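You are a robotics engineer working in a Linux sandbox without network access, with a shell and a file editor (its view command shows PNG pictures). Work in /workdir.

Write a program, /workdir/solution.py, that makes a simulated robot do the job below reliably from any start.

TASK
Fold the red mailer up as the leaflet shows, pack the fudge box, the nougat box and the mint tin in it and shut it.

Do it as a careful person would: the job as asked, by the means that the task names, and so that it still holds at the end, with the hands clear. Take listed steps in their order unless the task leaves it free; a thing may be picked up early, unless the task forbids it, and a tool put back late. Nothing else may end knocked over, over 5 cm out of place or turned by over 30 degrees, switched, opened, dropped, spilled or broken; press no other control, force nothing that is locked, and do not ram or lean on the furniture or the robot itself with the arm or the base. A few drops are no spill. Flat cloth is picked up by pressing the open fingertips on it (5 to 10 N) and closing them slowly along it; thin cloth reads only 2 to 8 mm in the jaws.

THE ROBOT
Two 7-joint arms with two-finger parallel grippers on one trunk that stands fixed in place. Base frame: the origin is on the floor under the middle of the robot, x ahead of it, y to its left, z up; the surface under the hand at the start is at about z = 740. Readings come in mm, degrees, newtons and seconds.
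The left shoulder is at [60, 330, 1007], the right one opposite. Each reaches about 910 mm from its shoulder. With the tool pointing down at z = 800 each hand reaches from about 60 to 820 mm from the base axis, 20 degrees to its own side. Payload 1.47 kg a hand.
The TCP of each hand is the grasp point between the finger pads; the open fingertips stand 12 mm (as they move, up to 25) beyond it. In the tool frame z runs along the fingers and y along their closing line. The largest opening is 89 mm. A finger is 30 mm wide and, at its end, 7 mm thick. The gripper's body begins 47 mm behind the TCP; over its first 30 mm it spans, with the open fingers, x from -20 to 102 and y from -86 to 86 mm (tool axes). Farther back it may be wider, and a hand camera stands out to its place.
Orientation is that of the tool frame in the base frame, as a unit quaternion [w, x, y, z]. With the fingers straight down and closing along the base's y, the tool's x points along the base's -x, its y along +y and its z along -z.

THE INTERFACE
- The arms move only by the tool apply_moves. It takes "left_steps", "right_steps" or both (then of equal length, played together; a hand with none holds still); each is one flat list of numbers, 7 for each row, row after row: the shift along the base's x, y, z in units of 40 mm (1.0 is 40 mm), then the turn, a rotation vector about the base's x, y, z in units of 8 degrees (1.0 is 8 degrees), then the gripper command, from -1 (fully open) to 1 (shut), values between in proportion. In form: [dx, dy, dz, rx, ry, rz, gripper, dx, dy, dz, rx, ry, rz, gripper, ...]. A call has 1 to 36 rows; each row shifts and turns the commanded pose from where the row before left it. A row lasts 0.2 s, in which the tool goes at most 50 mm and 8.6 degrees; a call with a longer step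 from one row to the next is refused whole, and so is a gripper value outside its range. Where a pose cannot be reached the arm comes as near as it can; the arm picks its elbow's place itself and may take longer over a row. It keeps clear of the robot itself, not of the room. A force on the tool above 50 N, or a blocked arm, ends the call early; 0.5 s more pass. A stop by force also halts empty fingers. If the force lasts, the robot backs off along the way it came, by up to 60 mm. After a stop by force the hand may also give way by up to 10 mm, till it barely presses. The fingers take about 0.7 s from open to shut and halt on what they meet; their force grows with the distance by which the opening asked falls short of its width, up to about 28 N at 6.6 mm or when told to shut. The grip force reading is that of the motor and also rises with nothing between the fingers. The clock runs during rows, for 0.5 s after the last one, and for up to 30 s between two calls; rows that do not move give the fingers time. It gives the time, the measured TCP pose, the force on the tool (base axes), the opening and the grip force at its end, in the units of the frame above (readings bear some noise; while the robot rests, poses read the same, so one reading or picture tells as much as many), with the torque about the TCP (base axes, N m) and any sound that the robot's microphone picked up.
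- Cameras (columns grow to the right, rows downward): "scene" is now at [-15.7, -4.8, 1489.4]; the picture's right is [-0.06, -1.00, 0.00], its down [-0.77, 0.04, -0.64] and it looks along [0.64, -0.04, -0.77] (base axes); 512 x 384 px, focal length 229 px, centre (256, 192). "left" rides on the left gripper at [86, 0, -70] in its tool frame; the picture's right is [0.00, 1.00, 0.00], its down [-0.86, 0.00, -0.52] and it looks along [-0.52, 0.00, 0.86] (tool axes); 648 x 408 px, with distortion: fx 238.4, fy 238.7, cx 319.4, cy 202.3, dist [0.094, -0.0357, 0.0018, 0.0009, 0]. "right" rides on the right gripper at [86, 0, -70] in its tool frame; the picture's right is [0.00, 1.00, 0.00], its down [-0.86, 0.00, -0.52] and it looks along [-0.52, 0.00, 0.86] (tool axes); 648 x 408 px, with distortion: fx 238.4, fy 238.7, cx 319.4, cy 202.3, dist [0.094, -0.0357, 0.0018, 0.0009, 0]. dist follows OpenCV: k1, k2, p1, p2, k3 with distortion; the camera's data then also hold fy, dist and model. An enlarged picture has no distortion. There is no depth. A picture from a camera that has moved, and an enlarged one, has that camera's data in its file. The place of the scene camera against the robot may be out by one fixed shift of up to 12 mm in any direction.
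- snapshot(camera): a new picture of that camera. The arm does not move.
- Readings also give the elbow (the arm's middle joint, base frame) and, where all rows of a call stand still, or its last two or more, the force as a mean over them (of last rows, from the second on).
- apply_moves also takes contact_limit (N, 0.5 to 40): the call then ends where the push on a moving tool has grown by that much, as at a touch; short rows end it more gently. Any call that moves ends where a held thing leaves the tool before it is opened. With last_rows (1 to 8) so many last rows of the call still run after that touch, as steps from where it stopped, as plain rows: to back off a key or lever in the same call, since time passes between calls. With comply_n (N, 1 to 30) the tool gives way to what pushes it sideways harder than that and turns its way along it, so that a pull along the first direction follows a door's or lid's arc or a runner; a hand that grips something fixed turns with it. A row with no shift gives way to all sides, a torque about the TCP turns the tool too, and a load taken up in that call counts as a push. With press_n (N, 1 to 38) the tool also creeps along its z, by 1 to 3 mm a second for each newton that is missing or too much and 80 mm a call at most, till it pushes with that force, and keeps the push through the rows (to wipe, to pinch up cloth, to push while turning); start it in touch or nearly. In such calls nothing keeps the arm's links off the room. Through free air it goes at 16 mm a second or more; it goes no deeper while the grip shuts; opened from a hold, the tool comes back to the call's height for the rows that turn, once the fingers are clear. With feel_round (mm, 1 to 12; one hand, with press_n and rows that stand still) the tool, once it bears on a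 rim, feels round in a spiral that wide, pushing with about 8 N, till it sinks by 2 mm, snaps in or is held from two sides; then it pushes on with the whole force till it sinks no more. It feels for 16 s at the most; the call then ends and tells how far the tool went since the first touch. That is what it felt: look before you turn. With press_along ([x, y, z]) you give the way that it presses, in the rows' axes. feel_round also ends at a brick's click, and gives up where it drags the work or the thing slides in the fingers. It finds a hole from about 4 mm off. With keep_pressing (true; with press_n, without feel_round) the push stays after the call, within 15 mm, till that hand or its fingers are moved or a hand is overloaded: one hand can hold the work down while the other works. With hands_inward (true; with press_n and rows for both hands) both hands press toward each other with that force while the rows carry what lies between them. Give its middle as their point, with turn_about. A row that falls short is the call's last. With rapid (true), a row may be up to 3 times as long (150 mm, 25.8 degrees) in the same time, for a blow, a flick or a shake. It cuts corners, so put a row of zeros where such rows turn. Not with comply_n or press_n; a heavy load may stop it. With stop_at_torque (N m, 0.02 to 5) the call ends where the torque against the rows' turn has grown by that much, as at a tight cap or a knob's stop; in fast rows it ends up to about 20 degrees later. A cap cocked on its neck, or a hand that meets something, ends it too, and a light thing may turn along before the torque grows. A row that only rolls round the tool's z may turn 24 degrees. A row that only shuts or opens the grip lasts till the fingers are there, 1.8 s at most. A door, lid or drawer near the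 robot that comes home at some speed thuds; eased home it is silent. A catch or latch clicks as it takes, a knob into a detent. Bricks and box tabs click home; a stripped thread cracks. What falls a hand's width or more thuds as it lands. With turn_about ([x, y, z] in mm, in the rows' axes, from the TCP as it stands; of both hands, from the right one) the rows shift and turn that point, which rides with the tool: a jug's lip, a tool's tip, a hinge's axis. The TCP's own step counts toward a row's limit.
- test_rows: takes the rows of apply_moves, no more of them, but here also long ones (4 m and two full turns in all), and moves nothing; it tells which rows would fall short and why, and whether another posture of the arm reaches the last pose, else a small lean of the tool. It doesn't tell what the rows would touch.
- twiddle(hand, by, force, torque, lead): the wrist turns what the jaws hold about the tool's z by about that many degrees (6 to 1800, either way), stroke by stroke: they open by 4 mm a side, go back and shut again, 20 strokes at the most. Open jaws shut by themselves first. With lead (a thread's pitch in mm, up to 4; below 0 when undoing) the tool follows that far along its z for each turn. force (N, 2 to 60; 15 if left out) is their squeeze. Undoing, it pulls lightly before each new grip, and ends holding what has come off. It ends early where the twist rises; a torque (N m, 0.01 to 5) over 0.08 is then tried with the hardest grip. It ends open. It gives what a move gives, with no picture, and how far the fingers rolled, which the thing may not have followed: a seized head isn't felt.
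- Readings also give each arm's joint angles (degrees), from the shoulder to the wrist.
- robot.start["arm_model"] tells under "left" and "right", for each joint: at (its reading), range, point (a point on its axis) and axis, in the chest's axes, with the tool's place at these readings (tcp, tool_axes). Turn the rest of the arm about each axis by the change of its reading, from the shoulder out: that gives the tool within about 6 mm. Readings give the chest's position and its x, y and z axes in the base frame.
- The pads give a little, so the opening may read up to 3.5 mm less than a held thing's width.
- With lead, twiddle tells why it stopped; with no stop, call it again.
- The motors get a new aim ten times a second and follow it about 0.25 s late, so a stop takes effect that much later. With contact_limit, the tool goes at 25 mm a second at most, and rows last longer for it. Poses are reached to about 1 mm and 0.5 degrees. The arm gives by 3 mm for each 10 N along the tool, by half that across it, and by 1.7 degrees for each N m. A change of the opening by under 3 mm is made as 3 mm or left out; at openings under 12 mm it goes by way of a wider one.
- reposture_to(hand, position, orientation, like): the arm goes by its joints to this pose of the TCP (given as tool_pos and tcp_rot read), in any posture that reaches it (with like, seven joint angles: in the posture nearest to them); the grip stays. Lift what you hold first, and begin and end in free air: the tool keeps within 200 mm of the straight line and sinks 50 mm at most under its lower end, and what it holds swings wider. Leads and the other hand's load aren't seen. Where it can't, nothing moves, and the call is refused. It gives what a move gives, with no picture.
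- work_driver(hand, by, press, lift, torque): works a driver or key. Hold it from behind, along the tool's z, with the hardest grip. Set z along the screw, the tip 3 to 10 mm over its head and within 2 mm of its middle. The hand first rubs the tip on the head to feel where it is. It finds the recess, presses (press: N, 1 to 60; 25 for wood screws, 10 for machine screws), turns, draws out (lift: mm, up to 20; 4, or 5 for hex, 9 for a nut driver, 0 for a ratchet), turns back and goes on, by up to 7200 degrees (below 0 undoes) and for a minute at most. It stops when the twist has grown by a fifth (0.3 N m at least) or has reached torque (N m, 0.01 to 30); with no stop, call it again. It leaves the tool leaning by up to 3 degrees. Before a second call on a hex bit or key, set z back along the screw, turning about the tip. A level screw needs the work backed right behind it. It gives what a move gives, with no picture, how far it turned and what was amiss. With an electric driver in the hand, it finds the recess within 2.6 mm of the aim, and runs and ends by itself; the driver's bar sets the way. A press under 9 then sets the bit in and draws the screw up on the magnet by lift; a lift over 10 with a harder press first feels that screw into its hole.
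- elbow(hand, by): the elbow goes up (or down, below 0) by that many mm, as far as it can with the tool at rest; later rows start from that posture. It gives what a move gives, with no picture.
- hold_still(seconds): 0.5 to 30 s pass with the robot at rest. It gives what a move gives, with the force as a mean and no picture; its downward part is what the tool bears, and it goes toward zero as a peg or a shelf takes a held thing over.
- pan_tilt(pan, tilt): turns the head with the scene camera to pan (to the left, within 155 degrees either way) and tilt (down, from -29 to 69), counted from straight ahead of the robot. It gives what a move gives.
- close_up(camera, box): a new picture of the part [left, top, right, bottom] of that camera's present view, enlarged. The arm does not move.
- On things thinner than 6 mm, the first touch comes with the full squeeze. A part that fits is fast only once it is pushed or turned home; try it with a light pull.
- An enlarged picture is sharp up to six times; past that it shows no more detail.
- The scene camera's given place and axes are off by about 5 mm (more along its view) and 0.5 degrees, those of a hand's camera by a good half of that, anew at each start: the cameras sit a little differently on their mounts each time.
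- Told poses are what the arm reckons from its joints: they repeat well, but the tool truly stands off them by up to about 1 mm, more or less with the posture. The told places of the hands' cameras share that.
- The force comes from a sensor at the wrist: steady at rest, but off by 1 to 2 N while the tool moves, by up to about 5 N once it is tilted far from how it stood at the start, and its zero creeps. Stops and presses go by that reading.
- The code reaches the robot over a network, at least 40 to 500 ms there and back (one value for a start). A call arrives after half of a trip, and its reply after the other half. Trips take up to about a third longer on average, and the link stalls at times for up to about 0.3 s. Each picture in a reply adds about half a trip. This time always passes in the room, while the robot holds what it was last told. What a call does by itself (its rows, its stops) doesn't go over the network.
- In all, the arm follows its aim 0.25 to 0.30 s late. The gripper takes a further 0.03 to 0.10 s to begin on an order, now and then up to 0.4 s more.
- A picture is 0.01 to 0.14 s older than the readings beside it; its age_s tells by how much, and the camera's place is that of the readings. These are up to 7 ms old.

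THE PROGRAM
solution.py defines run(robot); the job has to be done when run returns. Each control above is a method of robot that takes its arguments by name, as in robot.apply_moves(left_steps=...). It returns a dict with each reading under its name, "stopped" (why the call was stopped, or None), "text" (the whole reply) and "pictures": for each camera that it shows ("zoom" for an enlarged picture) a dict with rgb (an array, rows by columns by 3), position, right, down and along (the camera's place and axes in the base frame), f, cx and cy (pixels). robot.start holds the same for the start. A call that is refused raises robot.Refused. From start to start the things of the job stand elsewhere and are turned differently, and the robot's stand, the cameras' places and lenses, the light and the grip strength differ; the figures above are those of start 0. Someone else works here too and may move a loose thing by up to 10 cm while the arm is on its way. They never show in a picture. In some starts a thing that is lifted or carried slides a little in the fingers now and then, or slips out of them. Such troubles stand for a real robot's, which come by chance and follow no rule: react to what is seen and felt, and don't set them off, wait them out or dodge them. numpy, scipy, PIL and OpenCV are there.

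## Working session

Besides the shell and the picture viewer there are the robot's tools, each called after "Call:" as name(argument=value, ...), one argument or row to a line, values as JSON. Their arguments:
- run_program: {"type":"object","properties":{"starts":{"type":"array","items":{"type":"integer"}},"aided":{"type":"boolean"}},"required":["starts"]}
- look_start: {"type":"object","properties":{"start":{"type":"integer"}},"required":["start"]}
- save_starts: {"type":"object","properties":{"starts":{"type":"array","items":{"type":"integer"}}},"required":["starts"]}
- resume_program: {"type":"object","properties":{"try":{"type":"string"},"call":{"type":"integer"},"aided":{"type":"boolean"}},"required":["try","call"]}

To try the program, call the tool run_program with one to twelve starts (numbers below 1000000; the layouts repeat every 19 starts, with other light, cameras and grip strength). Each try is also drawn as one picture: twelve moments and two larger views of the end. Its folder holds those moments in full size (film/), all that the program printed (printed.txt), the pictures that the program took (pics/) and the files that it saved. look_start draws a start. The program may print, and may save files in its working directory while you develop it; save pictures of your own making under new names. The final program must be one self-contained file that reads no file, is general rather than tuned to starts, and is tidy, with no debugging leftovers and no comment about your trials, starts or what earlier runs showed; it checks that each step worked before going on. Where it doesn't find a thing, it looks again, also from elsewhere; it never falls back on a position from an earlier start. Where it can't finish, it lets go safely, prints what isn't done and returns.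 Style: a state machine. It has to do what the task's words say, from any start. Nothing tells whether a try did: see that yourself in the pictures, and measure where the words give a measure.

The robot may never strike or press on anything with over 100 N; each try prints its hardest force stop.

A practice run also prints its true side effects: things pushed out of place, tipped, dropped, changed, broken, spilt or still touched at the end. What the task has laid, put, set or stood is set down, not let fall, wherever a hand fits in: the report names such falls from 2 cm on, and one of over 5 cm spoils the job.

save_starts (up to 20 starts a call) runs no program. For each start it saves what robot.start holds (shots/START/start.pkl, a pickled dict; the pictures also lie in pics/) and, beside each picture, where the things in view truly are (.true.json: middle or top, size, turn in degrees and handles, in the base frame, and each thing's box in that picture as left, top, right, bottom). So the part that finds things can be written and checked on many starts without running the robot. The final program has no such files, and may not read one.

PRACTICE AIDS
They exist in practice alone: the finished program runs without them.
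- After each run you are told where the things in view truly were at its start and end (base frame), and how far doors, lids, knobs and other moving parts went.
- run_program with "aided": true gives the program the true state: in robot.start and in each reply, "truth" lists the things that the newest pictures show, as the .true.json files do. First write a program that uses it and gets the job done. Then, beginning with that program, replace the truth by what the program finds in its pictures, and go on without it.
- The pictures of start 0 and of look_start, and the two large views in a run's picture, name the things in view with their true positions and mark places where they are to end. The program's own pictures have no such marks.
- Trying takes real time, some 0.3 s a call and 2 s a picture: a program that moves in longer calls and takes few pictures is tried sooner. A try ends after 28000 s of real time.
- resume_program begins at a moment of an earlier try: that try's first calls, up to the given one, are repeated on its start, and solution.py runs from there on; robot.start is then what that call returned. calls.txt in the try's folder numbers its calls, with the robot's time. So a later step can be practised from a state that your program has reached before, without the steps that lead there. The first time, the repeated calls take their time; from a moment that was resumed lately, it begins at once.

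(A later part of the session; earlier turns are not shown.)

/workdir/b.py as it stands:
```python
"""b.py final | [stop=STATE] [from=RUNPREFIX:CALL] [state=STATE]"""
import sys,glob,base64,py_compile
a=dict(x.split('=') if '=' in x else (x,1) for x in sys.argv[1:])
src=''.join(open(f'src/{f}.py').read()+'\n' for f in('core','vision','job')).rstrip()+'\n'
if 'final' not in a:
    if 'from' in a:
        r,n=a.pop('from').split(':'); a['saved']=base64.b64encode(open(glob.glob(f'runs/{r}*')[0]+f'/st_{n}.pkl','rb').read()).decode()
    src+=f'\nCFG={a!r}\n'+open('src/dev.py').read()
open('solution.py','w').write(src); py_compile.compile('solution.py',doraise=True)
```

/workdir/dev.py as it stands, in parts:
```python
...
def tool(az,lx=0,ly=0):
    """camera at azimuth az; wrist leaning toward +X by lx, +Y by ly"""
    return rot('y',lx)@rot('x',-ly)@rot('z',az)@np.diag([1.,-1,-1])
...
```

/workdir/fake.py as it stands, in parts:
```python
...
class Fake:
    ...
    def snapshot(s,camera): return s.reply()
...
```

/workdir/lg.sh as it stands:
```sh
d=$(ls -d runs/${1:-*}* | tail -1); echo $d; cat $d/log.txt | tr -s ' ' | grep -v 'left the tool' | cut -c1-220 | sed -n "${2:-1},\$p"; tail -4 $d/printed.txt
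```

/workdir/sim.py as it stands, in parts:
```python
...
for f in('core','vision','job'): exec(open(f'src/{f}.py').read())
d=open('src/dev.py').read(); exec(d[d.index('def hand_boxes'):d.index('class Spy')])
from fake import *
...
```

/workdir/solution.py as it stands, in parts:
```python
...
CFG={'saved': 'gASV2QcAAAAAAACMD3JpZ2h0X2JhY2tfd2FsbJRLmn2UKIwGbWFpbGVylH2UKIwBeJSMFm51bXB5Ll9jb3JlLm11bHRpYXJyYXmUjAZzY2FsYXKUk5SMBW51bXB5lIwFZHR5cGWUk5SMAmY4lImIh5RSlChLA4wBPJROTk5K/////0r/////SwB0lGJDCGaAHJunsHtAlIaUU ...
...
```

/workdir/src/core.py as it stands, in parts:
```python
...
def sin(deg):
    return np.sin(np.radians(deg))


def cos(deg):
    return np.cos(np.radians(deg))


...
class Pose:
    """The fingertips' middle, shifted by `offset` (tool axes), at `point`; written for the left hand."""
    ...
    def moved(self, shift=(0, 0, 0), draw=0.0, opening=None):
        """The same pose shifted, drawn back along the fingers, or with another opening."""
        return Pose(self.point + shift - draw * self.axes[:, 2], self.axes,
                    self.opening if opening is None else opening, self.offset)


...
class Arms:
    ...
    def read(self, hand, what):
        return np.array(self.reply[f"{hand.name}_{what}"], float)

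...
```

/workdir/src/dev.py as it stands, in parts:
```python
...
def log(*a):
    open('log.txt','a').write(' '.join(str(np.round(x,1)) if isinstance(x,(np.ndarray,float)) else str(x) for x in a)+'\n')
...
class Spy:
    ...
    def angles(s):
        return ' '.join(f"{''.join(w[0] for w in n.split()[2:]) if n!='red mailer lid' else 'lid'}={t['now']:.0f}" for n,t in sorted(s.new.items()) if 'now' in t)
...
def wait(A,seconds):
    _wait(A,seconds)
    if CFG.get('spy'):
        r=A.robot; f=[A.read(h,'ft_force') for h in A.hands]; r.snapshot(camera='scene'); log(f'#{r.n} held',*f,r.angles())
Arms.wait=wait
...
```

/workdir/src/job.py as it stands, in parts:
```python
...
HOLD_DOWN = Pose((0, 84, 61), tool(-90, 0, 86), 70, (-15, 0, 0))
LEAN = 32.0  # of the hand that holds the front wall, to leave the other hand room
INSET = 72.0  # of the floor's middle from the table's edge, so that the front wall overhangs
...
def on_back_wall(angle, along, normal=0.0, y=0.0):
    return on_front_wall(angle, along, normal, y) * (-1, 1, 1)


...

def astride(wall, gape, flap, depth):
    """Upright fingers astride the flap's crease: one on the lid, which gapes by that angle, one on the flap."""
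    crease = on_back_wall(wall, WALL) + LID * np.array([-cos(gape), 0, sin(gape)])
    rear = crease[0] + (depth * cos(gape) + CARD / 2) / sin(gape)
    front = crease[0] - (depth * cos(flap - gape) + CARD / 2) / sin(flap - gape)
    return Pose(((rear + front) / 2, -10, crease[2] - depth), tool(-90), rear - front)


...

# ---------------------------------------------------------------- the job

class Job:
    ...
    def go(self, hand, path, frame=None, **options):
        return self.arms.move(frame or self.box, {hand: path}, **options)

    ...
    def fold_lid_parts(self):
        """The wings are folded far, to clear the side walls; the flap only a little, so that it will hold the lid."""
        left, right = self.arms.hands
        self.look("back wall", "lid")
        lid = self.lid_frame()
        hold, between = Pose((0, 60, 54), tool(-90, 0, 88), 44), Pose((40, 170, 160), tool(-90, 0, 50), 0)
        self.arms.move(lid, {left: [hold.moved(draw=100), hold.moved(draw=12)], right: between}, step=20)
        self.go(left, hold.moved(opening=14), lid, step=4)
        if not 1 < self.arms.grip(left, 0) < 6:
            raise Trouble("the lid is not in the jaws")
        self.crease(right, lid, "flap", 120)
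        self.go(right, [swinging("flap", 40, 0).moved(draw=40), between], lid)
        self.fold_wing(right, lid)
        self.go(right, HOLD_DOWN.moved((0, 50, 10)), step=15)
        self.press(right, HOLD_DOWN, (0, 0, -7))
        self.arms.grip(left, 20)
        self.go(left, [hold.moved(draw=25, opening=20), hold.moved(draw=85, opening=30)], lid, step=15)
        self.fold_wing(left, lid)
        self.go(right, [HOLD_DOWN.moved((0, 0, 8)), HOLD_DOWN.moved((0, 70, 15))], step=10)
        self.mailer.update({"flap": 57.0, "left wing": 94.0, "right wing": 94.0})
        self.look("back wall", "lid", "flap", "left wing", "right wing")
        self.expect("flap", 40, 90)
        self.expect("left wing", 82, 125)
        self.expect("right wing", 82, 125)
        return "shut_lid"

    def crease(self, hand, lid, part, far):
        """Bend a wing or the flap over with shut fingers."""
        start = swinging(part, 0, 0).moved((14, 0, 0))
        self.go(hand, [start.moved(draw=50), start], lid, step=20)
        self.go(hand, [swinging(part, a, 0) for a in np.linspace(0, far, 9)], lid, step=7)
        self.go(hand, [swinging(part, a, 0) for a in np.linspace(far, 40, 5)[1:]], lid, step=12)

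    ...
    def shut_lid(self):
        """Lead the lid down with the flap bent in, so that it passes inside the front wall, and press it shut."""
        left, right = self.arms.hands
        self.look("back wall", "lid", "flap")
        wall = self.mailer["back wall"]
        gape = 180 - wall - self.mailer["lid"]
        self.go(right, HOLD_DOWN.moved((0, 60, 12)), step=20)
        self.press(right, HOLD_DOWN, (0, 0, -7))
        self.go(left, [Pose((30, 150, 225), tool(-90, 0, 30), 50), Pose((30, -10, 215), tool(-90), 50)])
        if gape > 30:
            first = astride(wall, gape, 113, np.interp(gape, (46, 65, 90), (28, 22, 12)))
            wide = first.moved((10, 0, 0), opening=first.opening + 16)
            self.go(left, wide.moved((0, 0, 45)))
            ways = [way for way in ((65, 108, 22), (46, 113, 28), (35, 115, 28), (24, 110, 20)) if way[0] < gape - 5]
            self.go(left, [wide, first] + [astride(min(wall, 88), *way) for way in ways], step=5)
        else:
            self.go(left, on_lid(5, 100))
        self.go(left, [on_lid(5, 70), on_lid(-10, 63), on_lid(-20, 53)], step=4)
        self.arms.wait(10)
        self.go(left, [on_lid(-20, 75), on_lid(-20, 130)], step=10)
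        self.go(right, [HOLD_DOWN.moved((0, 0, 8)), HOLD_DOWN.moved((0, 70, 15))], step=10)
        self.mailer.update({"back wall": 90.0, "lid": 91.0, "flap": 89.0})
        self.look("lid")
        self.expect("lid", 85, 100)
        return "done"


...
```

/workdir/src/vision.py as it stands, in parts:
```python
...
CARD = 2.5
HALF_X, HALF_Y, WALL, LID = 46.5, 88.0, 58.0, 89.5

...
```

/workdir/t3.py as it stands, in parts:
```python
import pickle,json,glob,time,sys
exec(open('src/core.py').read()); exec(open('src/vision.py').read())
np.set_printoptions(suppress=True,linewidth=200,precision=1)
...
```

Call:
resume_program(
  try="039_start17",
  call=154,
  aided=true,
)

```text
start 17: the program ran to its end; ended at 790 s after 220 calls; force stops 0; side effects: none; picture: runs/041_start17/film.png
truly, at the start (base frame, mm): red mailer middle [422.0, -78.0, 741.0], turned -117.0 degrees; fudge box middle [371.0, -323.0, 750.0], turned -124.0 degrees; red mailer inside top [426.0, -80.0, 743.0], turned -117.0 degrees; nougat box middle [479.0, 314.0, 749.0], turned -9.0 degrees; mint tin middle [464.0, -312.0, 749.0], turned -68.0 degrees; red mailer right lid wing middle [510.0, -233.0, 741.0], turned to 0.0 degrees (shut 90.0, open 0.0); red mailer right back ear middle [440.0, -205.0, 741.0], turned to 0.0 degrees (shut 90.0, open 0.0); red mailer tuck flap middle [618.0, -178.0, 741.0], turned to -0.0 degrees (shut 90.0, open 0.0); red mailer lid middle [555.0, -146.0, 741.0], turned to -0.0 degrees (shut 90.0, open 0.0); red mailer right inner wall middle [339.0, -240.0, 741.0], turned to -0.0 degrees (shut 90.0, open 0.0); red mailer right wall top middle [354.0, -212.0, 741.0], turned to -0.0 degrees (shut 90.0, open 0.0); red mailer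 right outer wall middle [369.0, -183.0, 741.0], turned to -0.0 degrees (shut 90.0, open 0.0); red mailer back wall middle [489.0, -113.0, 741.0], turned to -0.0 degrees (shut 90.0, open 0.0); red mailer left front ear middle [404.0, 49.0, 741.0], turned to -0.0 degrees (shut 90.0, open 0.0); red mailer left outer wall middle [476.0, 26.0, 741.0], turned to -0.0 degrees (shut 90.0, open 0.0); red mailer left wall top middle [490.0, 55.0, 741.0], turned to -0.0 degrees (shut 90.0, open 0.0)
truly, at the end (base frame, mm): red mailer middle [439.0, -2.0, 741.0], turned -89.0 degrees; fudge box middle [440.0, -43.0, 753.0], turned 0.0 degrees; nougat box middle [441.0, -4.0, 752.0], turned 0.0 degrees; red mailer left lid wing middle [436.0, 72.0, 809.0], turned to 98.4 degrees (shut 90.0, open 0.0); red mailer right lid wing middle [438.0, -77.0, 809.0], turned to 94.5 degrees (shut 90.0, open 0.0); red mailer left wall top middle [439.0, 83.0, 799.0], turned to 92.1 degrees (shut 90.0, open 0.0); red mailer right wall top middle [440.0, -87.0, 799.0], turned to 94.1 degrees (shut 90.0, open 0.0); red mailer left outer wall middle [439.0, 87.0, 771.0], turned to 89.5 degrees (shut 90.0, open 0.0); red mailer right outer wall middle [440.0, -90.0, 771.0], turned to 89.5 degrees (shut 90.0, open 0.0); red mailer tuck flap middle [388.0, -2.0, 846.0], turned to 52.7 degrees (shut 90.0, open 0.0); red mailer lid middle [449.0, -2.0, 826.0], turned to 52.7 degrees (shut 90.0, open 0.0); red mailer front wall middle [393.0, -2.0, 770.0], turned to 90.6 degrees (shut 90.0, open 0.0); red mailer back wall middle [485.0, -1.0, 771.0], turned to 90.8 degrees (shut 90.0, open 0.0)
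truly, parts that move: red mailer right lid wing turns from 90 (shut) to 0 (open) degrees: 0 at the start, -0.3 to 161.8 on the way, 94.5 at the end; red mailer right back ear turns from 90 (shut) to 0 (open) degrees: 0 at the start, -1.2 to 151.9 on the way, 89.4 at the end; red mailer tuck flap turns from 90 (shut) to 0 (open) degrees: -0 at the start, -0 to 116.5 on the way, 52.7 at the end; red mailer lid turns from 90 (shut) to 0 (open) degrees: -0 at the start, -2.2 to 86.4 on the way, 52.7 at the end; red mailer right inner wall turns from 90 (shut) to 0 (open) degrees: -0 at the start, -0 to 110.8 on the way, 85.1 at the end; red mailer right wall top turns from 90 (shut) to 0 (open) degrees: -0 at the start, -0 to 94.1 on the way, 94.1 at the end; red mailer right outer wall turns from 90 (shut) to 0 (open) degrees: -0 at the start, -0 to 90.5 on the way, 89.5 at the end; red mailer back wall turns from 90 (shut) to 0 (open) degrees: -0 at the start, -0.6 to 92.7 on the way, 90.8 at the end
shut lid: the lid stands at 53 degrees
shut lid: the lid stands at 54 degrees
shut lid: the lid stands at 54 degrees
Not done: shut lid and all that follows. The mailer is not shut.
```

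```bash
cd /workdir; bash lg.sh
```

```text
runs/041_start17
== #154 right_back_wall t=0
#156 look (443,-2,-0.1) sh=0.84 err(-0.2,0.3,-0.1) bw=66/67 | lfe~84/89 lbe~88/83 0.2s
#162 look (443,-2,-0.1) sh=0.83 err(-0.4,-0.2,-0.1) bw=78/79 | lfe~84/89 lbe~88/83 0.2s
== #162 fold_right_side t=344
#164 look (443,-2,-0.1) sh=0.81 err(-0.1,0.0,-0.1) bw=78/79 row=1 rwt=-1 riw=-1 | lfe~84/89 lbe~88/83 0.5s
#178 press right [-5. 4.6 19.5]
#180 heard: click
#182 look (443,-1,0.0) sh=0.81 err(-0.8,-0.3,0.0) bw=87/88 row=89 | lfe~84/89 lbe~88/83 rfe~84/89 riw~90/100 0.4s
== #182 fold_left_side t=387
#188 look (442,-2,-0.1) sh=0.89 err(-0.6,-0.8,-0.1) fw=94 | lfe~84/89 lbe~88/83 rfe~84/89 rwt~90/79 riw~90/100 0.2s
#194 look (440,-3,-0.4) sh=0.79 err(-1.7,-0.7,-0.4) bw=87/88 low=2 lwt=-1 liw=-1 | lfe~84/89 rfe~84/89 rwt~90/79 riw~90/100 0.4s
#208 heard: click
#208 press left [-2.6 1.5 10.3]
#212 look (441,-4,-0.4) sh=0.80 err(-1.1,-1.7,-0.4) bw=88/89 low=89 | lfe~84/89 rfe~84/89 rwt~90/79 riw~90/100 0.3s
== #215 pack t=449
#218 look (441,-3,-0.3) sh=0.87 err(-0.7,-1.0,-0.3) bw=89 lid=1 | lfe~84/89 rfe~84/89 rwt~90/79 riw~90/100 0.5s
#220 item fudge box True (370,-322,56) err(-0.5,1.2,-0.1) z=750.0 tilt=0
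#237 look (441,-3,-0.3) sh=0.85 err(-0.8,-0.7,-0.3) | lfe~84/89 rfe~84/89 rwt~90/79 riw~90/100 0.2s
#237 item fudge box True (442,-45,-3) err(-1.2,-2.2,-1.6) z=753.0 tilt=0
== #237 pack t=488
#240 look (441,-3,-0.3) sh=0.87 err(-0.7,-0.9,-0.3) bw=89 lid=1 | lfe~84/89 rfe~84/89 rwt~90/79 riw~90/100 0.4s
#242 item mint tin True (462,-310,-68) err(-1.6,2.1,-0.1) z=749.0 tilt=0
#258 look (441,-3,-0.3) sh=0.87 err(-0.7,-0.9,-0.3) | lfe~84/89 rfe~84/89 rwt~90/79 riw~90/100 0.2s
#258 item mint tin True (447,37,-1) err(-0.3,-0.6,-0.7) z=752.0 tilt=0
== #258 pack t=524
#261 look (441,-3,-0.3) sh=0.87 err(-0.9,-1.1,-0.3) bw=89 lid=1 | lfe~84/89 rfe~84/89 rwt~90/79 riw~90/100 0.3s
#263 item nougat box True (479,314,-9) err(0.1,-0.0,-0.3) z=749.0 tilt=0
#280 look (441,-3,-0.3) sh=0.87 err(-1.0,-1.0,-0.3) | lfe~84/89 rfe~84/89 rwt~90/79 riw~90/100 0.2s
#280 item nougat box True (443,-5,-1) err(-1.4,-1.0,-0.3) z=752.0 tilt=0
== #280 pack t=560
#283 look (441,-3,-0.3) sh=0.87 err(-0.9,-1.1,-0.3) bw=89 lid=2 | lfe~84/89 rfe~84/89 rwt~90/79 riw~90/100 0.5s
== #283 fold_lid_parts t=562
#286 look (441,-3,-0.3) sh=0.87 err(-1.0,-1.1,-0.3) bw=88 lid=2 | lfe~84/89 rfe~84/89 rwt~90/79 riw~90/100 0.4s
#304 press right [ 1.3 1.5 15.3]
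#318 look (437,-1,2.2) sh=0.89 err(-0.7,-1.2,0.2) bw=89 lid=-1 flap=56 lw=99/99 rw=88/94 | lfe~84/89 rfe~84/89 0.8s
== #318 shut_lid t=645
#321 look (437,-1,2.2) sh=0.89 err(-0.7,-0.8,0.2) bw=90 lid=-2 flap=56 | lfe~84/89 rfe~84/89 rw~88/94 0.5s
#324 press right [-1.6 3. 14.1]
#334 look (436,-1,2.2) sh=0.71 err(-0.9,-0.8,0.2) lid=53 | lfe~84/89 rfe~84/89 rw~88/94 0.4s
#334 FAIL Trouble('the lid stands at 53 degrees')
== #336 shut_lid t=694
#339 look (437,-0,2.3) sh=0.98 err(-0.5,-0.4,0.3) bw=91 lid=52 flap=53 | lfe~84/89 rfe~84/89 rw~88/94 0.6s
#342 press right [ 1. 0.8 12.2]
#352 look (439,-2,0.2) sh=0.74 err(-1.5,-0.0,0.2) lid=54 | lfe~84/89 rfe~84/89 riw~90/85 rw~88/94 0.2s
#352 FAIL Trouble('the lid stands at 54 degrees')
== #354 shut_lid t=738
#358 look (439,-2,0.5) sh=0.96 err(-0.9,-0.4,0.5) bw=91 lid=52 flap=53 | lfe~84/89 rfe~84/89 riw~90/85 rw~88/94 0.5s
#361 press right [ 0.6 1. 12.4]
#372 look (438,-2,0.4) sh=0.74 err(-0.8,-0.4,-0.6) lid=54 | lfe~84/89 rfe~84/89 rwt~90/94 riw~90/85 rw~88/94 0.2s
#372 FAIL Trouble('the lid stands at 54 degrees')
END #374 t=790 lfe=89 liw=87 llw=98 low=90 lwt=92 rfe=89 riw=85 rlw=94 row=90 rwt=94 tf=53
shut lid: the lid stands at 53 degrees
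shut lid: the lid stands at 54 degrees
shut lid: the lid stands at 54 degrees
Not done: shut lid and all that follows. The mailer is not shut.
```

```bash
cd /workdir
ls runs/041*/film runs/041*/pics | grep png | tr '\n' ' '; sed -n 318,336p runs/041*/calls.txt | tr '\n' ';'; tr -s ' ' < runs/034*/log.txt | cut -c1-200 | tail -22; grep -n "def shut_lid" -A32 src/mech_old2.py
```

```text
00_143s.png 01_170s.png 02_204s.png 03_229s.png 04_277s.png 05_325s.png 06_382s.png 07_448s.png 08_525s.png 09_584s.png 10_686s.png 11_790s.png 193_right.png 195_right.png 202_right.png 204_right.png 224_right.png 229_left.png 230_right.png 236_left.png 256_left.png 262_left.png 263_right.png 265_right.png 282_left.png 283_right.png 285_left.png 286_right.png 288_right.png 304_left.png 305_right.png 308_left.png 309_right.png 311_left.png 328_left.png 329_right.png 331_left.png 332_right.png 334_left.png 335_right.png 368_left.png 369_right.png 371_left.png 372_right.png 386_left.png 387_right.png 391_left.png 392_right.png 405_left.png 406_right.png 411_left.png 412_right.png 426_left.png 427_right.png 318 645.1 s snapshot;319 647.0 s apply_moves;320 647.1 s snapshot;321 647.3 s snapshot;322 650.4 s apply_moves;323 652.2 s apply_moves;324 653.9 s apply_moves;325 656.9 s apply_moves;326 658.6 s apply_moves;327 666.0 s apply_moves;328 670.5 s apply_moves;329 681.1 s hold_still;330 683.7 s apply_moves;331 686.5 s apply_moves;332 689.6 s apply_moves;333 689.7 s snapshot;334 690.0 s snapshot;335 692.1 s apply_moves;336 694.0 s apply_moves;#47 see off [0. 0. 1.] 0.0 tilt 0 bw=91 fw=90 llw=96 lid=36 rbe=90 rfe=90 riw=89 rlw=94 row=90 rwt=91 tf=114
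#48 (35, 115, 28) L [ -6.3 -11.4 86.8] [-0.7 1.3 9.2] 50.5 R [-0.1 83.2 75.6] [ 0.7 0.2 14.9] 70.1
#49 see off [0. 0. 1.] 0.0 tilt 0 bw=91 fw=90 llw=96 lid=44 rbe=90 rfe=90 riw=89 rlw=94 row=90 rwt=91 tf=116
#50 (24, 110, 20) L [ -9.9 -11.5 79.3] [-0.1 1.6 8.2] 50.5 R [-0.1 83.2 75.6] [ 0.6 0.1 14.9] 70.1
#51 see off [0. 0. 1.] 0.0 tilt 0 bw=91 fw=90 llw=96 lid=56 rbe=90 rfe=90 riw=89 rlw=94 row=90 rwt=91 tf=117
#52 JOINT left [ 163 -30 -115 123 -37 49 -19]
#52 70 L [-29.7 -10.9 71.3] [ 4.3 -0.5 3.6] 76.3 R [-0.1 83.1 75.6] [ 0.5 0.3 15. ] 70.1
#53 see off [0. 0. 1.] 0.0 tilt 0 bw=91 fw=89 llw=96 lid=70 rbe=90 rfe=90 riw=89 rlw=94 row=90 rwt=91 tf=104
#54 JOINT left [ 163 -29 -114 126 -37 47 -17]
#54 63 L [-45.5 -10. 63.8] [2.8 0.4 3.7] 76.0 R [-0.2 83.1 75.6] [ 0.6 0.3 15.1] 70.1
#55 see off [0. 0. 1.] 0.0 tilt 0 bw=91 fw=89 llw=96 lid=84 rbe=90 rfe=90 riw=89 rlw=94 row=90 rwt=91 tf=95
#56 JOINT left [ 164 -29 -115 128 -38 45 -15]
#56 53 L [-53.6 -10.5 56.9] [4.4 1.4 8.1] 77.2 R [-0.3 83.1 75.6] [ 0.7 0.3 15.4] 70.1
#57 see off [0. 0. 1.] 0.0 tilt 0 fw=89 lfe=89 llw=96 lid=92 rbe=90 rfe=90 riw=89 rlw=94 row=90 rwt=91 tf=88
#58 JOINT left [ 164 -29 -115 128 -38 45 -15]
#60 see 0 off [0. 0. 1.] 0.0 tilt 0 bw=91 fw=89 lwt=82 lid=92 rbe=90 rfe=90 riw=89 rlw=94 row=90 rwt=91 tf=88
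#61 JOINT left [ 164 -29 -115 128 -38 46 -15]
#64 see 10 off [0. 0. 1.] 0.0 tilt 0 bw=91 fw=89 lwt=82 lid=92 rbe=90 rfe=90 riw=89 rlw=94 row=90 rwt=91 tf=88
#65 JOINT left [ 164 -28 -115 128 -38 45 -15]
#68 see 20 off [0. 0. 1.] 0.0 tilt 0 bw=91 fw=89 lwt=82 lid=92 rbe=90 rfe=90 riw=89 rlw=94 row=90 rwt=91 tf=88
#70 see off [ 0. -1. 1.] 0.0 tilt 0 fw=89 llw=96 lwt=82 lid=92 rbe=89 rfe=89 riw=89 rlw=94 row=90 rwt=91 tf=88
#71 see off [ 0. -1. 1.] 0.0 tilt 0 fw=89 llw=96 lwt=82 lid=92 rbe=89 rfe=89 riw=89 rlw=94 row=90 rwt=91 tf=88
260:    def shut_lid(self, wall, slope):
261-        left, right = self.arms.hands
262-        down = Pose((0, 84, 61), tool(-90, 0, 86), 70, (-15, 0, 0))
263-        first = self.vee(180 - slope, 202 - slope, 12, wall)
264-        wide = first.moved((10, 0, 0), opening=first.opening + 16)
265-        self.go(left, [wide.moved((0, 0, 80)), wide.moved((0, 0, 45))])
266-        self.go(left, [wide, first], step=6)
267-        st(self, 'vee'); see(self, 'right')
268-        for way in ((65, 108, 22), (46, 113, 28), (35, 115, 28), (24, 110, 20)):
269-            self.go(left, self.vee(*way), step=6)
270-            st(self, way); see(self, 'right')
271-        for x, z in ((5, 70), (-10, 63), (-20, 53)):
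272-            self.go(left, Pose((x, -10, z), tool(-90), 75, (0, -37.5, 0)), step=4)
273-            st(self, z); see(self, 'right')
274-        for hold in (0, 10, 20):
275-            self.go(left, Pose((-20, -10, 53), tool(-90), 75, (0, -37.5, 0)), step=4)
276-            if hold: self.arms.wait(hold)
277-            self.go(left, Pose((-20, -10, 90), tool(-90), 75, (0, -37.5, 0)), step=4)
278-            see(self, 'right', tag=hold)
279-        self.go(right, [down.moved((0, 0, 5)), down.moved((0, 70, 15))], step=10)
280-        see(self, 'right'); see(self, 'left')
```

View /workdir/runs/041_start17/film.png

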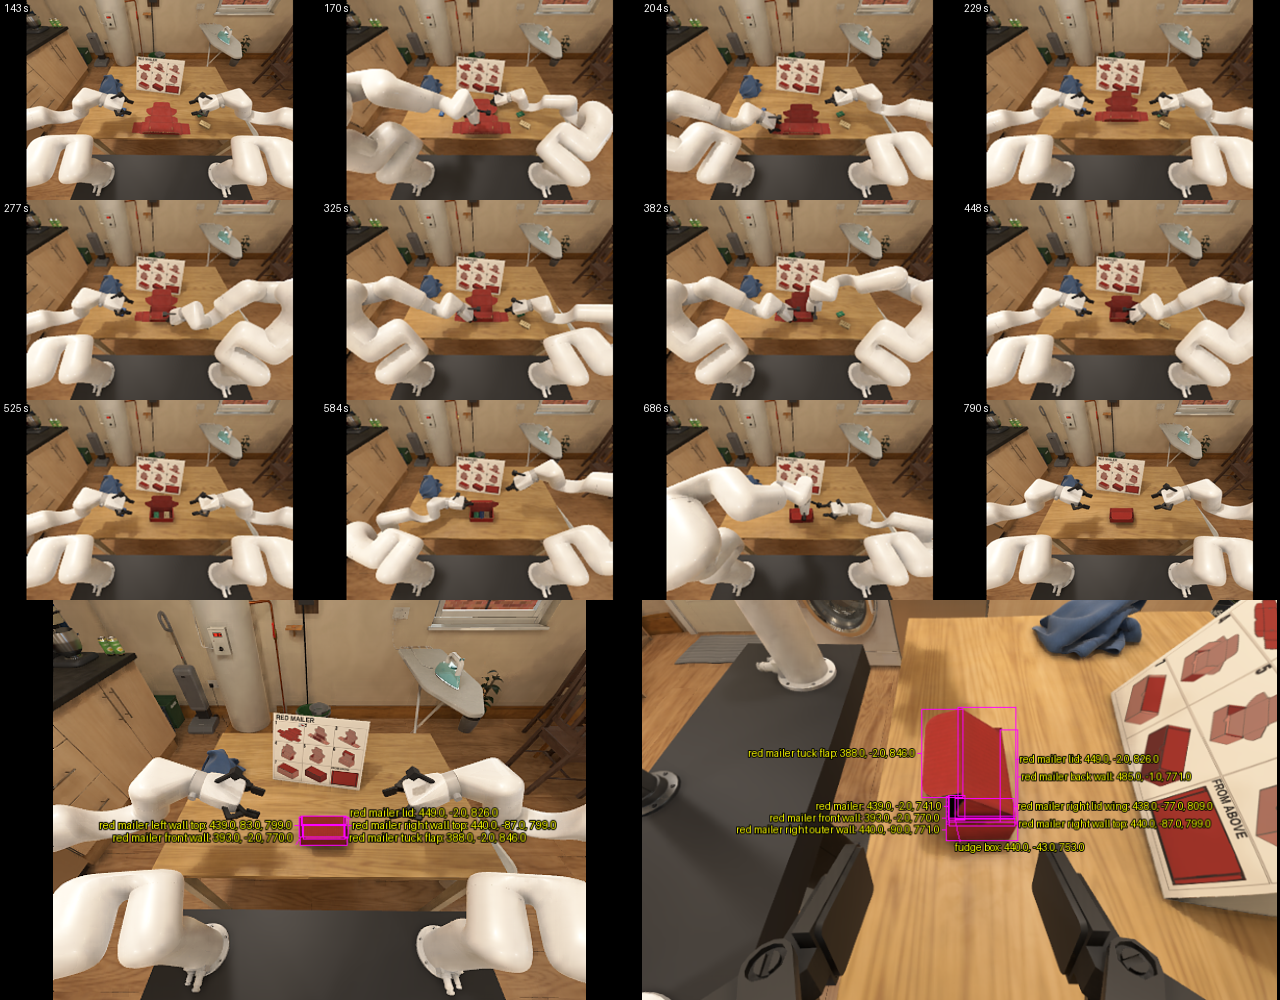

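```bash
cd /workdir && python3 - <<'E'
j=open('src/job.py').read()
a=j.index('def astride('); b=j.index('# ---------------------------------------------------------------- the job')
j=j[:a]+'''def at_flap(wall, gape, flap, along, normal=CARD / 2):
    """A point `along` the flap from its crease, or back along the lid if negative; the lid gapes by that angle."""
    slope = gape - flap if along > 0 else gape
    return (on_back_wall(wall, WALL, 0, -10) + LID * np.array([-cos(gape), 0, sin(gape)])
            + along * np.array([-cos(slope), 0, sin(slope)]) + normal * np.array([sin(slope), 0, cos(slope)]))


def astride(front, rear):
    """The two fingertips at these points."""
    x, _, z = rear - front
    return Pose((front + rear) / 2, tool(-90, -np.degrees(np.arctan2(z, x))), np.hypot(x, z))


def on_lid(gape):
    """The rear fingertip on the lid, the other one well in front of the mailer."""
    return Pose(at_flap(90, gape, 0, -28), tool(-90, -20), 72, (0, -36, 0))


'''+j[b:]
a=j.index('        self.go(left, [Pose((30, 150, 225)'); b=j.index('        self.go(right, [HOLD_DOWN.moved((0, 0, 8)), HOLD_DOWN.moved((0, 70, 15))], step=10)\n        self.mailer.update({"back wall": 90.0')
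j=j[:a]+'''        self.go(left, [Pose((30, 150, 225), tool(-90, 0, 30), 50), Pose((20, -10, 215), tool(-90), 50)])
        if gape > 25:
            if gape > 70:
                first = astride(at_flap(wall, gape, 113, 31), at_flap(wall, gape, 113, -12))
                wide = first.moved((10, 0, 0), opening=first.opening + 16)
            else:
                rim = at_flap(wall, gape, self.mailer["flap"], FLAP)
                first = astride(rim + (0, 0, -18), at_flap(wall, gape, 0, -18))
                wide = first.moved((0, 0, 2), opening=first.opening + 10)
            self.go(left, wide.moved(draw=45))
            self.go(left, [wide, first], step=5)
            for lid, flap, front, rear in LEADING:
                if lid < gape:
                    self.go(left, astride(at_flap(wall, lid, flap, front), at_flap(wall, lid, flap, -rear)), step=4, turn=4)
                    self.arms.wait(0.5)
        self.go(left, on_lid(min(gape + 10, 15) if gape > 25 else gape + 25), step=4)
        self.go(left, on_lid(-8), step=3)
        self.arms.wait(6)
        self.go(left, [on_lid(15), on_lid(15).moved((0, 0, 60))], step=8)
'''+j[b:]
j=j.replace('''LEAN = 32.0''','''# The lid's way down: how far it gapes, how far the flap is folded, and the fingers' distances from their crease.
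LEADING = [(65, 108, 32, 24), (46, 113, 32, 28), (35, 114, 32, 32), (25, 110, 28, 30), (18, 105, 21, 28)]
LEAN = 32.0''')
open('src/job.py','w').write(j)
v=open('src/vision.py').read()
v=v.replace("HALF_X, HALF_Y, WALL, LID = 46.5, 88.0, 58.0, 89.5","HALF_X, HALF_Y, WALL, LID, FLAP = 46.5, 88.0, 58.0, 89.5, 53.0")
open('src/vision.py','w').write(v)
d=open('src/dev.py').read()
d=d.replace("r.snapshot(camera='scene'); log(f'#{r.n} held',*f,r.angles())","r.snapshot(camera=CFG['spy']); log(f'#{r.n} held',*f,*[A.read(h,'opening') for h in A.hands],r.angles())")
open('src/dev.py','w').write(d)
E
python3 sim.py 17 6 12 5 g; python3 - <<'E'
for f in('core','vision','job'): exec(open(f'/workdir/src/{f}.py').read())
for g,fl,a,b in [(90,113,31,12)]+LEADING:
    p=astride(at_flap(90,g,fl,a),at_flap(90,g,fl,-b)); print(g,at_flap(90,g,fl,a).round(),at_flap(90,g,fl,-b).round(),round(p.opening),np.degrees(np.arcsin(p.axes[0,2])).round(),at_flap(90,g,fl,53).round())
print(on_lid(-8).point,on_lid(15).point)
E
python3 b.py from=041:318 spy=right
```

```text
17 [340.   0.] 610s find_edge r q3=175 | align l q4=166 | align r q3=175 | raise_front_wall l q3=175 | make_room l q3=175 | pack r q7=-175
6 [340.  99.] 617s find_edge l q4=168 | align l q4=171 | align r q3=175 | raise_back_wall r q3=175 | make_room r q3=173
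12 [ 500. -133.] 588s fold_right_side r q7=-171
5 [550.   0.] 582s fold_right_side r q7=-169
90 [ 17. -10. 138.] [ 48. -10. 137.] 30 -2.0 [ -3. -10. 129.]
65 [-16. -10. 119.] [ 20. -10. 119.] 36 -1.0 [-31. -10. 105.]
46 [-29. -10.  95.] [  5. -10. 104.] 35 16.0 [-38. -10.  75.]
35 [-34. -10.  79.] [  0. -10.  93.] 37 22.0 [-38. -10.  59.]
25 [-38. -10.  69.] [ -7. -10.  86.] 35 27.0 [-40. -10.  44.]
18 [-41. -10.  66.] [-12. -10.  79.] 32 25.0 [-43. -10.  34.]
[-14.5754526  -10.          51.92868938] [-12.58091451 -10.          76.37477856]
```

Call:
resume_program(
  try="041_start17",
  call=318,
  aided=true,
)

```text
start 17: the program ran to its end; ended at 702 s after 34 calls; force stops 0; side effects: none; picture: runs/042_start17/film.png
truly, at the start (base frame, mm): red mailer middle [422.0, -78.0, 741.0], turned -117.0 degrees; fudge box middle [371.0, -323.0, 750.0], turned -124.0 degrees; red mailer inside top [426.0, -80.0, 743.0], turned -117.0 degrees; nougat box middle [479.0, 314.0, 749.0], turned -9.0 degrees; mint tin middle [464.0, -312.0, 749.0], turned -68.0 degrees; red mailer right lid wing middle [510.0, -233.0, 741.0], turned to 0.0 degrees (shut 90.0, open 0.0); red mailer right back ear middle [440.0, -205.0, 741.0], turned to 0.0 degrees (shut 90.0, open 0.0); red mailer tuck flap middle [618.0, -178.0, 741.0], turned to -0.0 degrees (shut 90.0, open 0.0); red mailer lid middle [555.0, -146.0, 741.0], turned to -0.0 degrees (shut 90.0, open 0.0); red mailer right inner wall middle [339.0, -240.0, 741.0], turned to -0.0 degrees (shut 90.0, open 0.0); red mailer right wall top middle [354.0, -212.0, 741.0], turned to -0.0 degrees (shut 90.0, open 0.0); red mailer right outer wall middle [369.0, -183.0, 741.0], turned to -0.0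 degrees (shut 90.0, open 0.0); red mailer back wall middle [489.0, -113.0, 741.0], turned to -0.0 degrees (shut 90.0, open 0.0); red mailer left front ear middle [404.0, 49.0, 741.0], turned to -0.0 degrees (shut 90.0, open 0.0); red mailer left outer wall middle [476.0, 26.0, 741.0], turned to -0.0 degrees (shut 90.0, open 0.0); red mailer left wall top middle [490.0, 55.0, 741.0], turned to -0.0 degrees (shut 90.0, open 0.0)
truly, at the end (base frame, mm): red mailer left wall top middle [435.0, 85.0, 799.0], turned to 92.1 degrees (shut 90.0, open 0.0); red mailer right wall top middle [441.0, -85.0, 799.0], turned to 91.1 degrees (shut 90.0, open 0.0); red mailer left outer wall middle [435.0, 88.0, 771.0], turned to 89.5 degrees (shut 90.0, open 0.0); red mailer right outer wall middle [441.0, -89.0, 771.0], turned to 89.5 degrees (shut 90.0, open 0.0); red mailer left inner wall middle [435.0, 81.0, 771.0], turned to 87.2 degrees (shut 90.0, open 0.0); red mailer left lid wing middle [437.0, 74.0, 777.0], turned to 98.5 degrees (shut 90.0, open 0.0); red mailer right inner wall middle [441.0, -81.0, 771.0], turned to 88.2 degrees (shut 90.0, open 0.0); red mailer right lid wing middle [442.0, -75.0, 777.0], turned to 94.5 degrees (shut 90.0, open 0.0); red mailer lid middle [438.0, 0.0, 797.0], turned to 91.5 degrees (shut 90.0, open 0.0); red mailer front wall middle [391.0, -2.0, 770.0], turned to 89.2 degrees (shut 90.0, open 0.0); red mailer tuck flap middle [394.0, -2.0, 770.0], turned to 88.0 degrees (shut 90.0, open 0.0); red mailer back wall middle [484.0, 2.0, 771.0], turned to 91.2 degrees (shut 90.0, open 0.0); mailer leaflet middle [805.0, 20.0, 873.0], turned -100.0 degrees
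truly, parts that move: red mailer right lid wing turns from 90 (shut) to 0 (open) degrees: 0 at the start, -0.3 to 161.8 on the way, 94.5 at the end; red mailer right back ear turns from 90 (shut) to 0 (open) degrees: 0 at the start, 0 to 90.9 on the way, 89.4 at the end; red mailer tuck flap turns from 90 (shut) to 0 (open) degrees: -0 at the start, -0 to 114.1 on the way, 88 at the end; red mailer lid turns from 90 (shut) to 0 (open) degrees: -0 at the start, -2.2 to 91.5 on the way, 91.5 at the end; red mailer right inner wall turns from 90 (shut) to 0 (open) degrees: -0 at the start, -0 to 110.8 on the way, 88.2 at the end; red mailer right wall top turns from 90 (shut) to 0 (open) degrees: -0 at the start, -0 to 91.1 on the way, 91.1 at the end; red mailer right outer wall turns from 90 (shut) to 0 (open) degrees: -0 at the start, -0 to 90.5 on the way, 89.5 at the end; red mailer back wall turns from 90 (shut) to 0 (open) degrees: -0 at the start, -0 to 92.7 on the way, 91.2 at the end
The mailer is folded, packed and shut.
```

```bash
cd /workdir; bash lg.sh
```

```text
runs/042_start17
== #318 shut_lid t=0
#321 look (437,-1,2.2) sh=0.88 err(-0.9,-0.6,0.2) bw=90 lid=-2 flap=56 | lfe~84/89 rfe~84/89 rw~88/94 0.4s
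#324 press right [-0. 3.1 14.5]
#330 held [ 1.1 -1.1 4.2] [ 0.2 -1.4 14.5] 35.6 69.1 bw=91 fw=90 llw=98 lid=22 rbe=90 rfe=90 riw=88 rlw=94 row=90 rwt=91 tf=108
#333 held [-1.5 -0.6 3.9] [ 1.1 -1.3 14.2] 35.6 69.1 bw=91 fw=90 llw=98 lid=42 rbe=90 rfe=90 riw=88 rlw=94 row=90 rwt=91 tf=112
#336 held [-0.7 -1. 3.6] [ 1. -1.2 14.3] 37.3 69.1 bw=91 fw=90 llw=98 lid=53 rbe=90 rfe=90 riw=88 rlw=94 row=90 rwt=91 tf=114
#339 held [ 0.4 -0.6 2. ] [ 0.6 -1.2 14.4] 37.6 69.1 bw=91 fw=90 llw=98 lid=62 rbe=90 rfe=90 riw=88 rlw=94 row=90 rwt=91 tf=110
#342 held [ 2.7 -1.2 1.7] [ 0.5 -1.2 14.5] 34.0 69.1 bw=91 fw=90 llw=98 lid=69 rbe=90 rfe=90 riw=88 rlw=94 row=90 rwt=91 tf=107
#346 held [-0.1 2.7 11.8] [ 0.5 -1.1 14.3] 74.3 69.1 bw=91 fw=89 llw=98 lid=92 rbe=90 rfe=90 riw=88 rlw=94 row=90 rwt=91 tf=88
#352 look (437,-1,2.1) sh=0.90 err(-0.9,-0.8,0.1) lid=94/92 | rw~88/94 0.2s
END #352 t=702 bw=91 fw=89 liw=87 llw=98 low=90 lwt=92 lid=92 riw=88 rlw=94 row=90 rwt=91 tf=88
The mailer is folded, packed and shut.
```

```bash
cd /workdir
for r in 038 039 040 041 042; do ls -l --time-style=+%T runs/$r*/{solution.py,log.txt,film.png,calls.txt} | awk '{printf "%s %s; ",$6,$7}'; echo; ls -l --time-style=+%T runs/$r*/st_*.pkl | awk '{print $6,$7}' | sort | sed 's#runs/.*/##' | tr '\n' ' '; echo; done; ls -l --time-style=+%T solution.py
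```

```text
00:00:00 runs/038_start17/calls.txt; 00:00:00 runs/038_start17/film.png; 14:47:57 runs/038_start17/log.txt; 14:41:19 runs/038_start17/solution.py; 
14:41:19 st_0.pkl 14:41:45 st_15.pkl 14:42:12 st_25.pkl 14:44:20 st_103.pkl 14:46:11 st_179.pkl 
00:00:00 runs/039_start17/calls.txt; 00:00:00 runs/039_start17/film.png; 15:01:33 runs/039_start17/log.txt; 14:51:27 runs/039_start17/solution.py; 
14:52:10 st_25.pkl 14:53:12 st_49.pkl 14:53:58 st_65.pkl 14:55:41 st_98.pkl 14:56:03 st_109.pkl 14:57:31 st_130.pkl 14:58:58 st_154.pkl 14:59:40 st_167.pkl 15:00:38 st_187.pkl 
00:00:00 runs/040_start17/calls.txt; 00:00:00 runs/040_start17/film.png; 15:21:08 runs/040_start17/log.txt; 15:17:02 runs/040_start17/solution.py; 
15:18:38 st_65.pkl 15:20:38 st_99.pkl 
00:00:00 runs/041_start17/calls.txt; 00:00:00 runs/041_start17/film.png; 16:09:25 runs/041_start17/log.txt; 15:50:07 runs/041_start17/solution.py; 
15:55:26 st_154.pkl 15:56:02 st_162.pkl 15:57:44 st_182.pkl 15:59:58 st_215.pkl 16:00:42 st_237.pkl 16:01:24 st_258.pkl 16:02:07 st_280.pkl 16:02:10 st_283.pkl 16:05:11 st_318.pkl 16:06:33 st_336.pkl 16:07:55 st_354.pkl 
00:00:00 runs/042_start17/calls.txt; 00:00:00 runs/042_start17/film.png; 17:36:35 runs/042_start17/log.txt; 17:24:37 runs/042_start17/solution.py; 
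17:34:37 st_318.pkl 
-rw-r--r-- 1 agent agent 68123 17:24:01 solution.py
```

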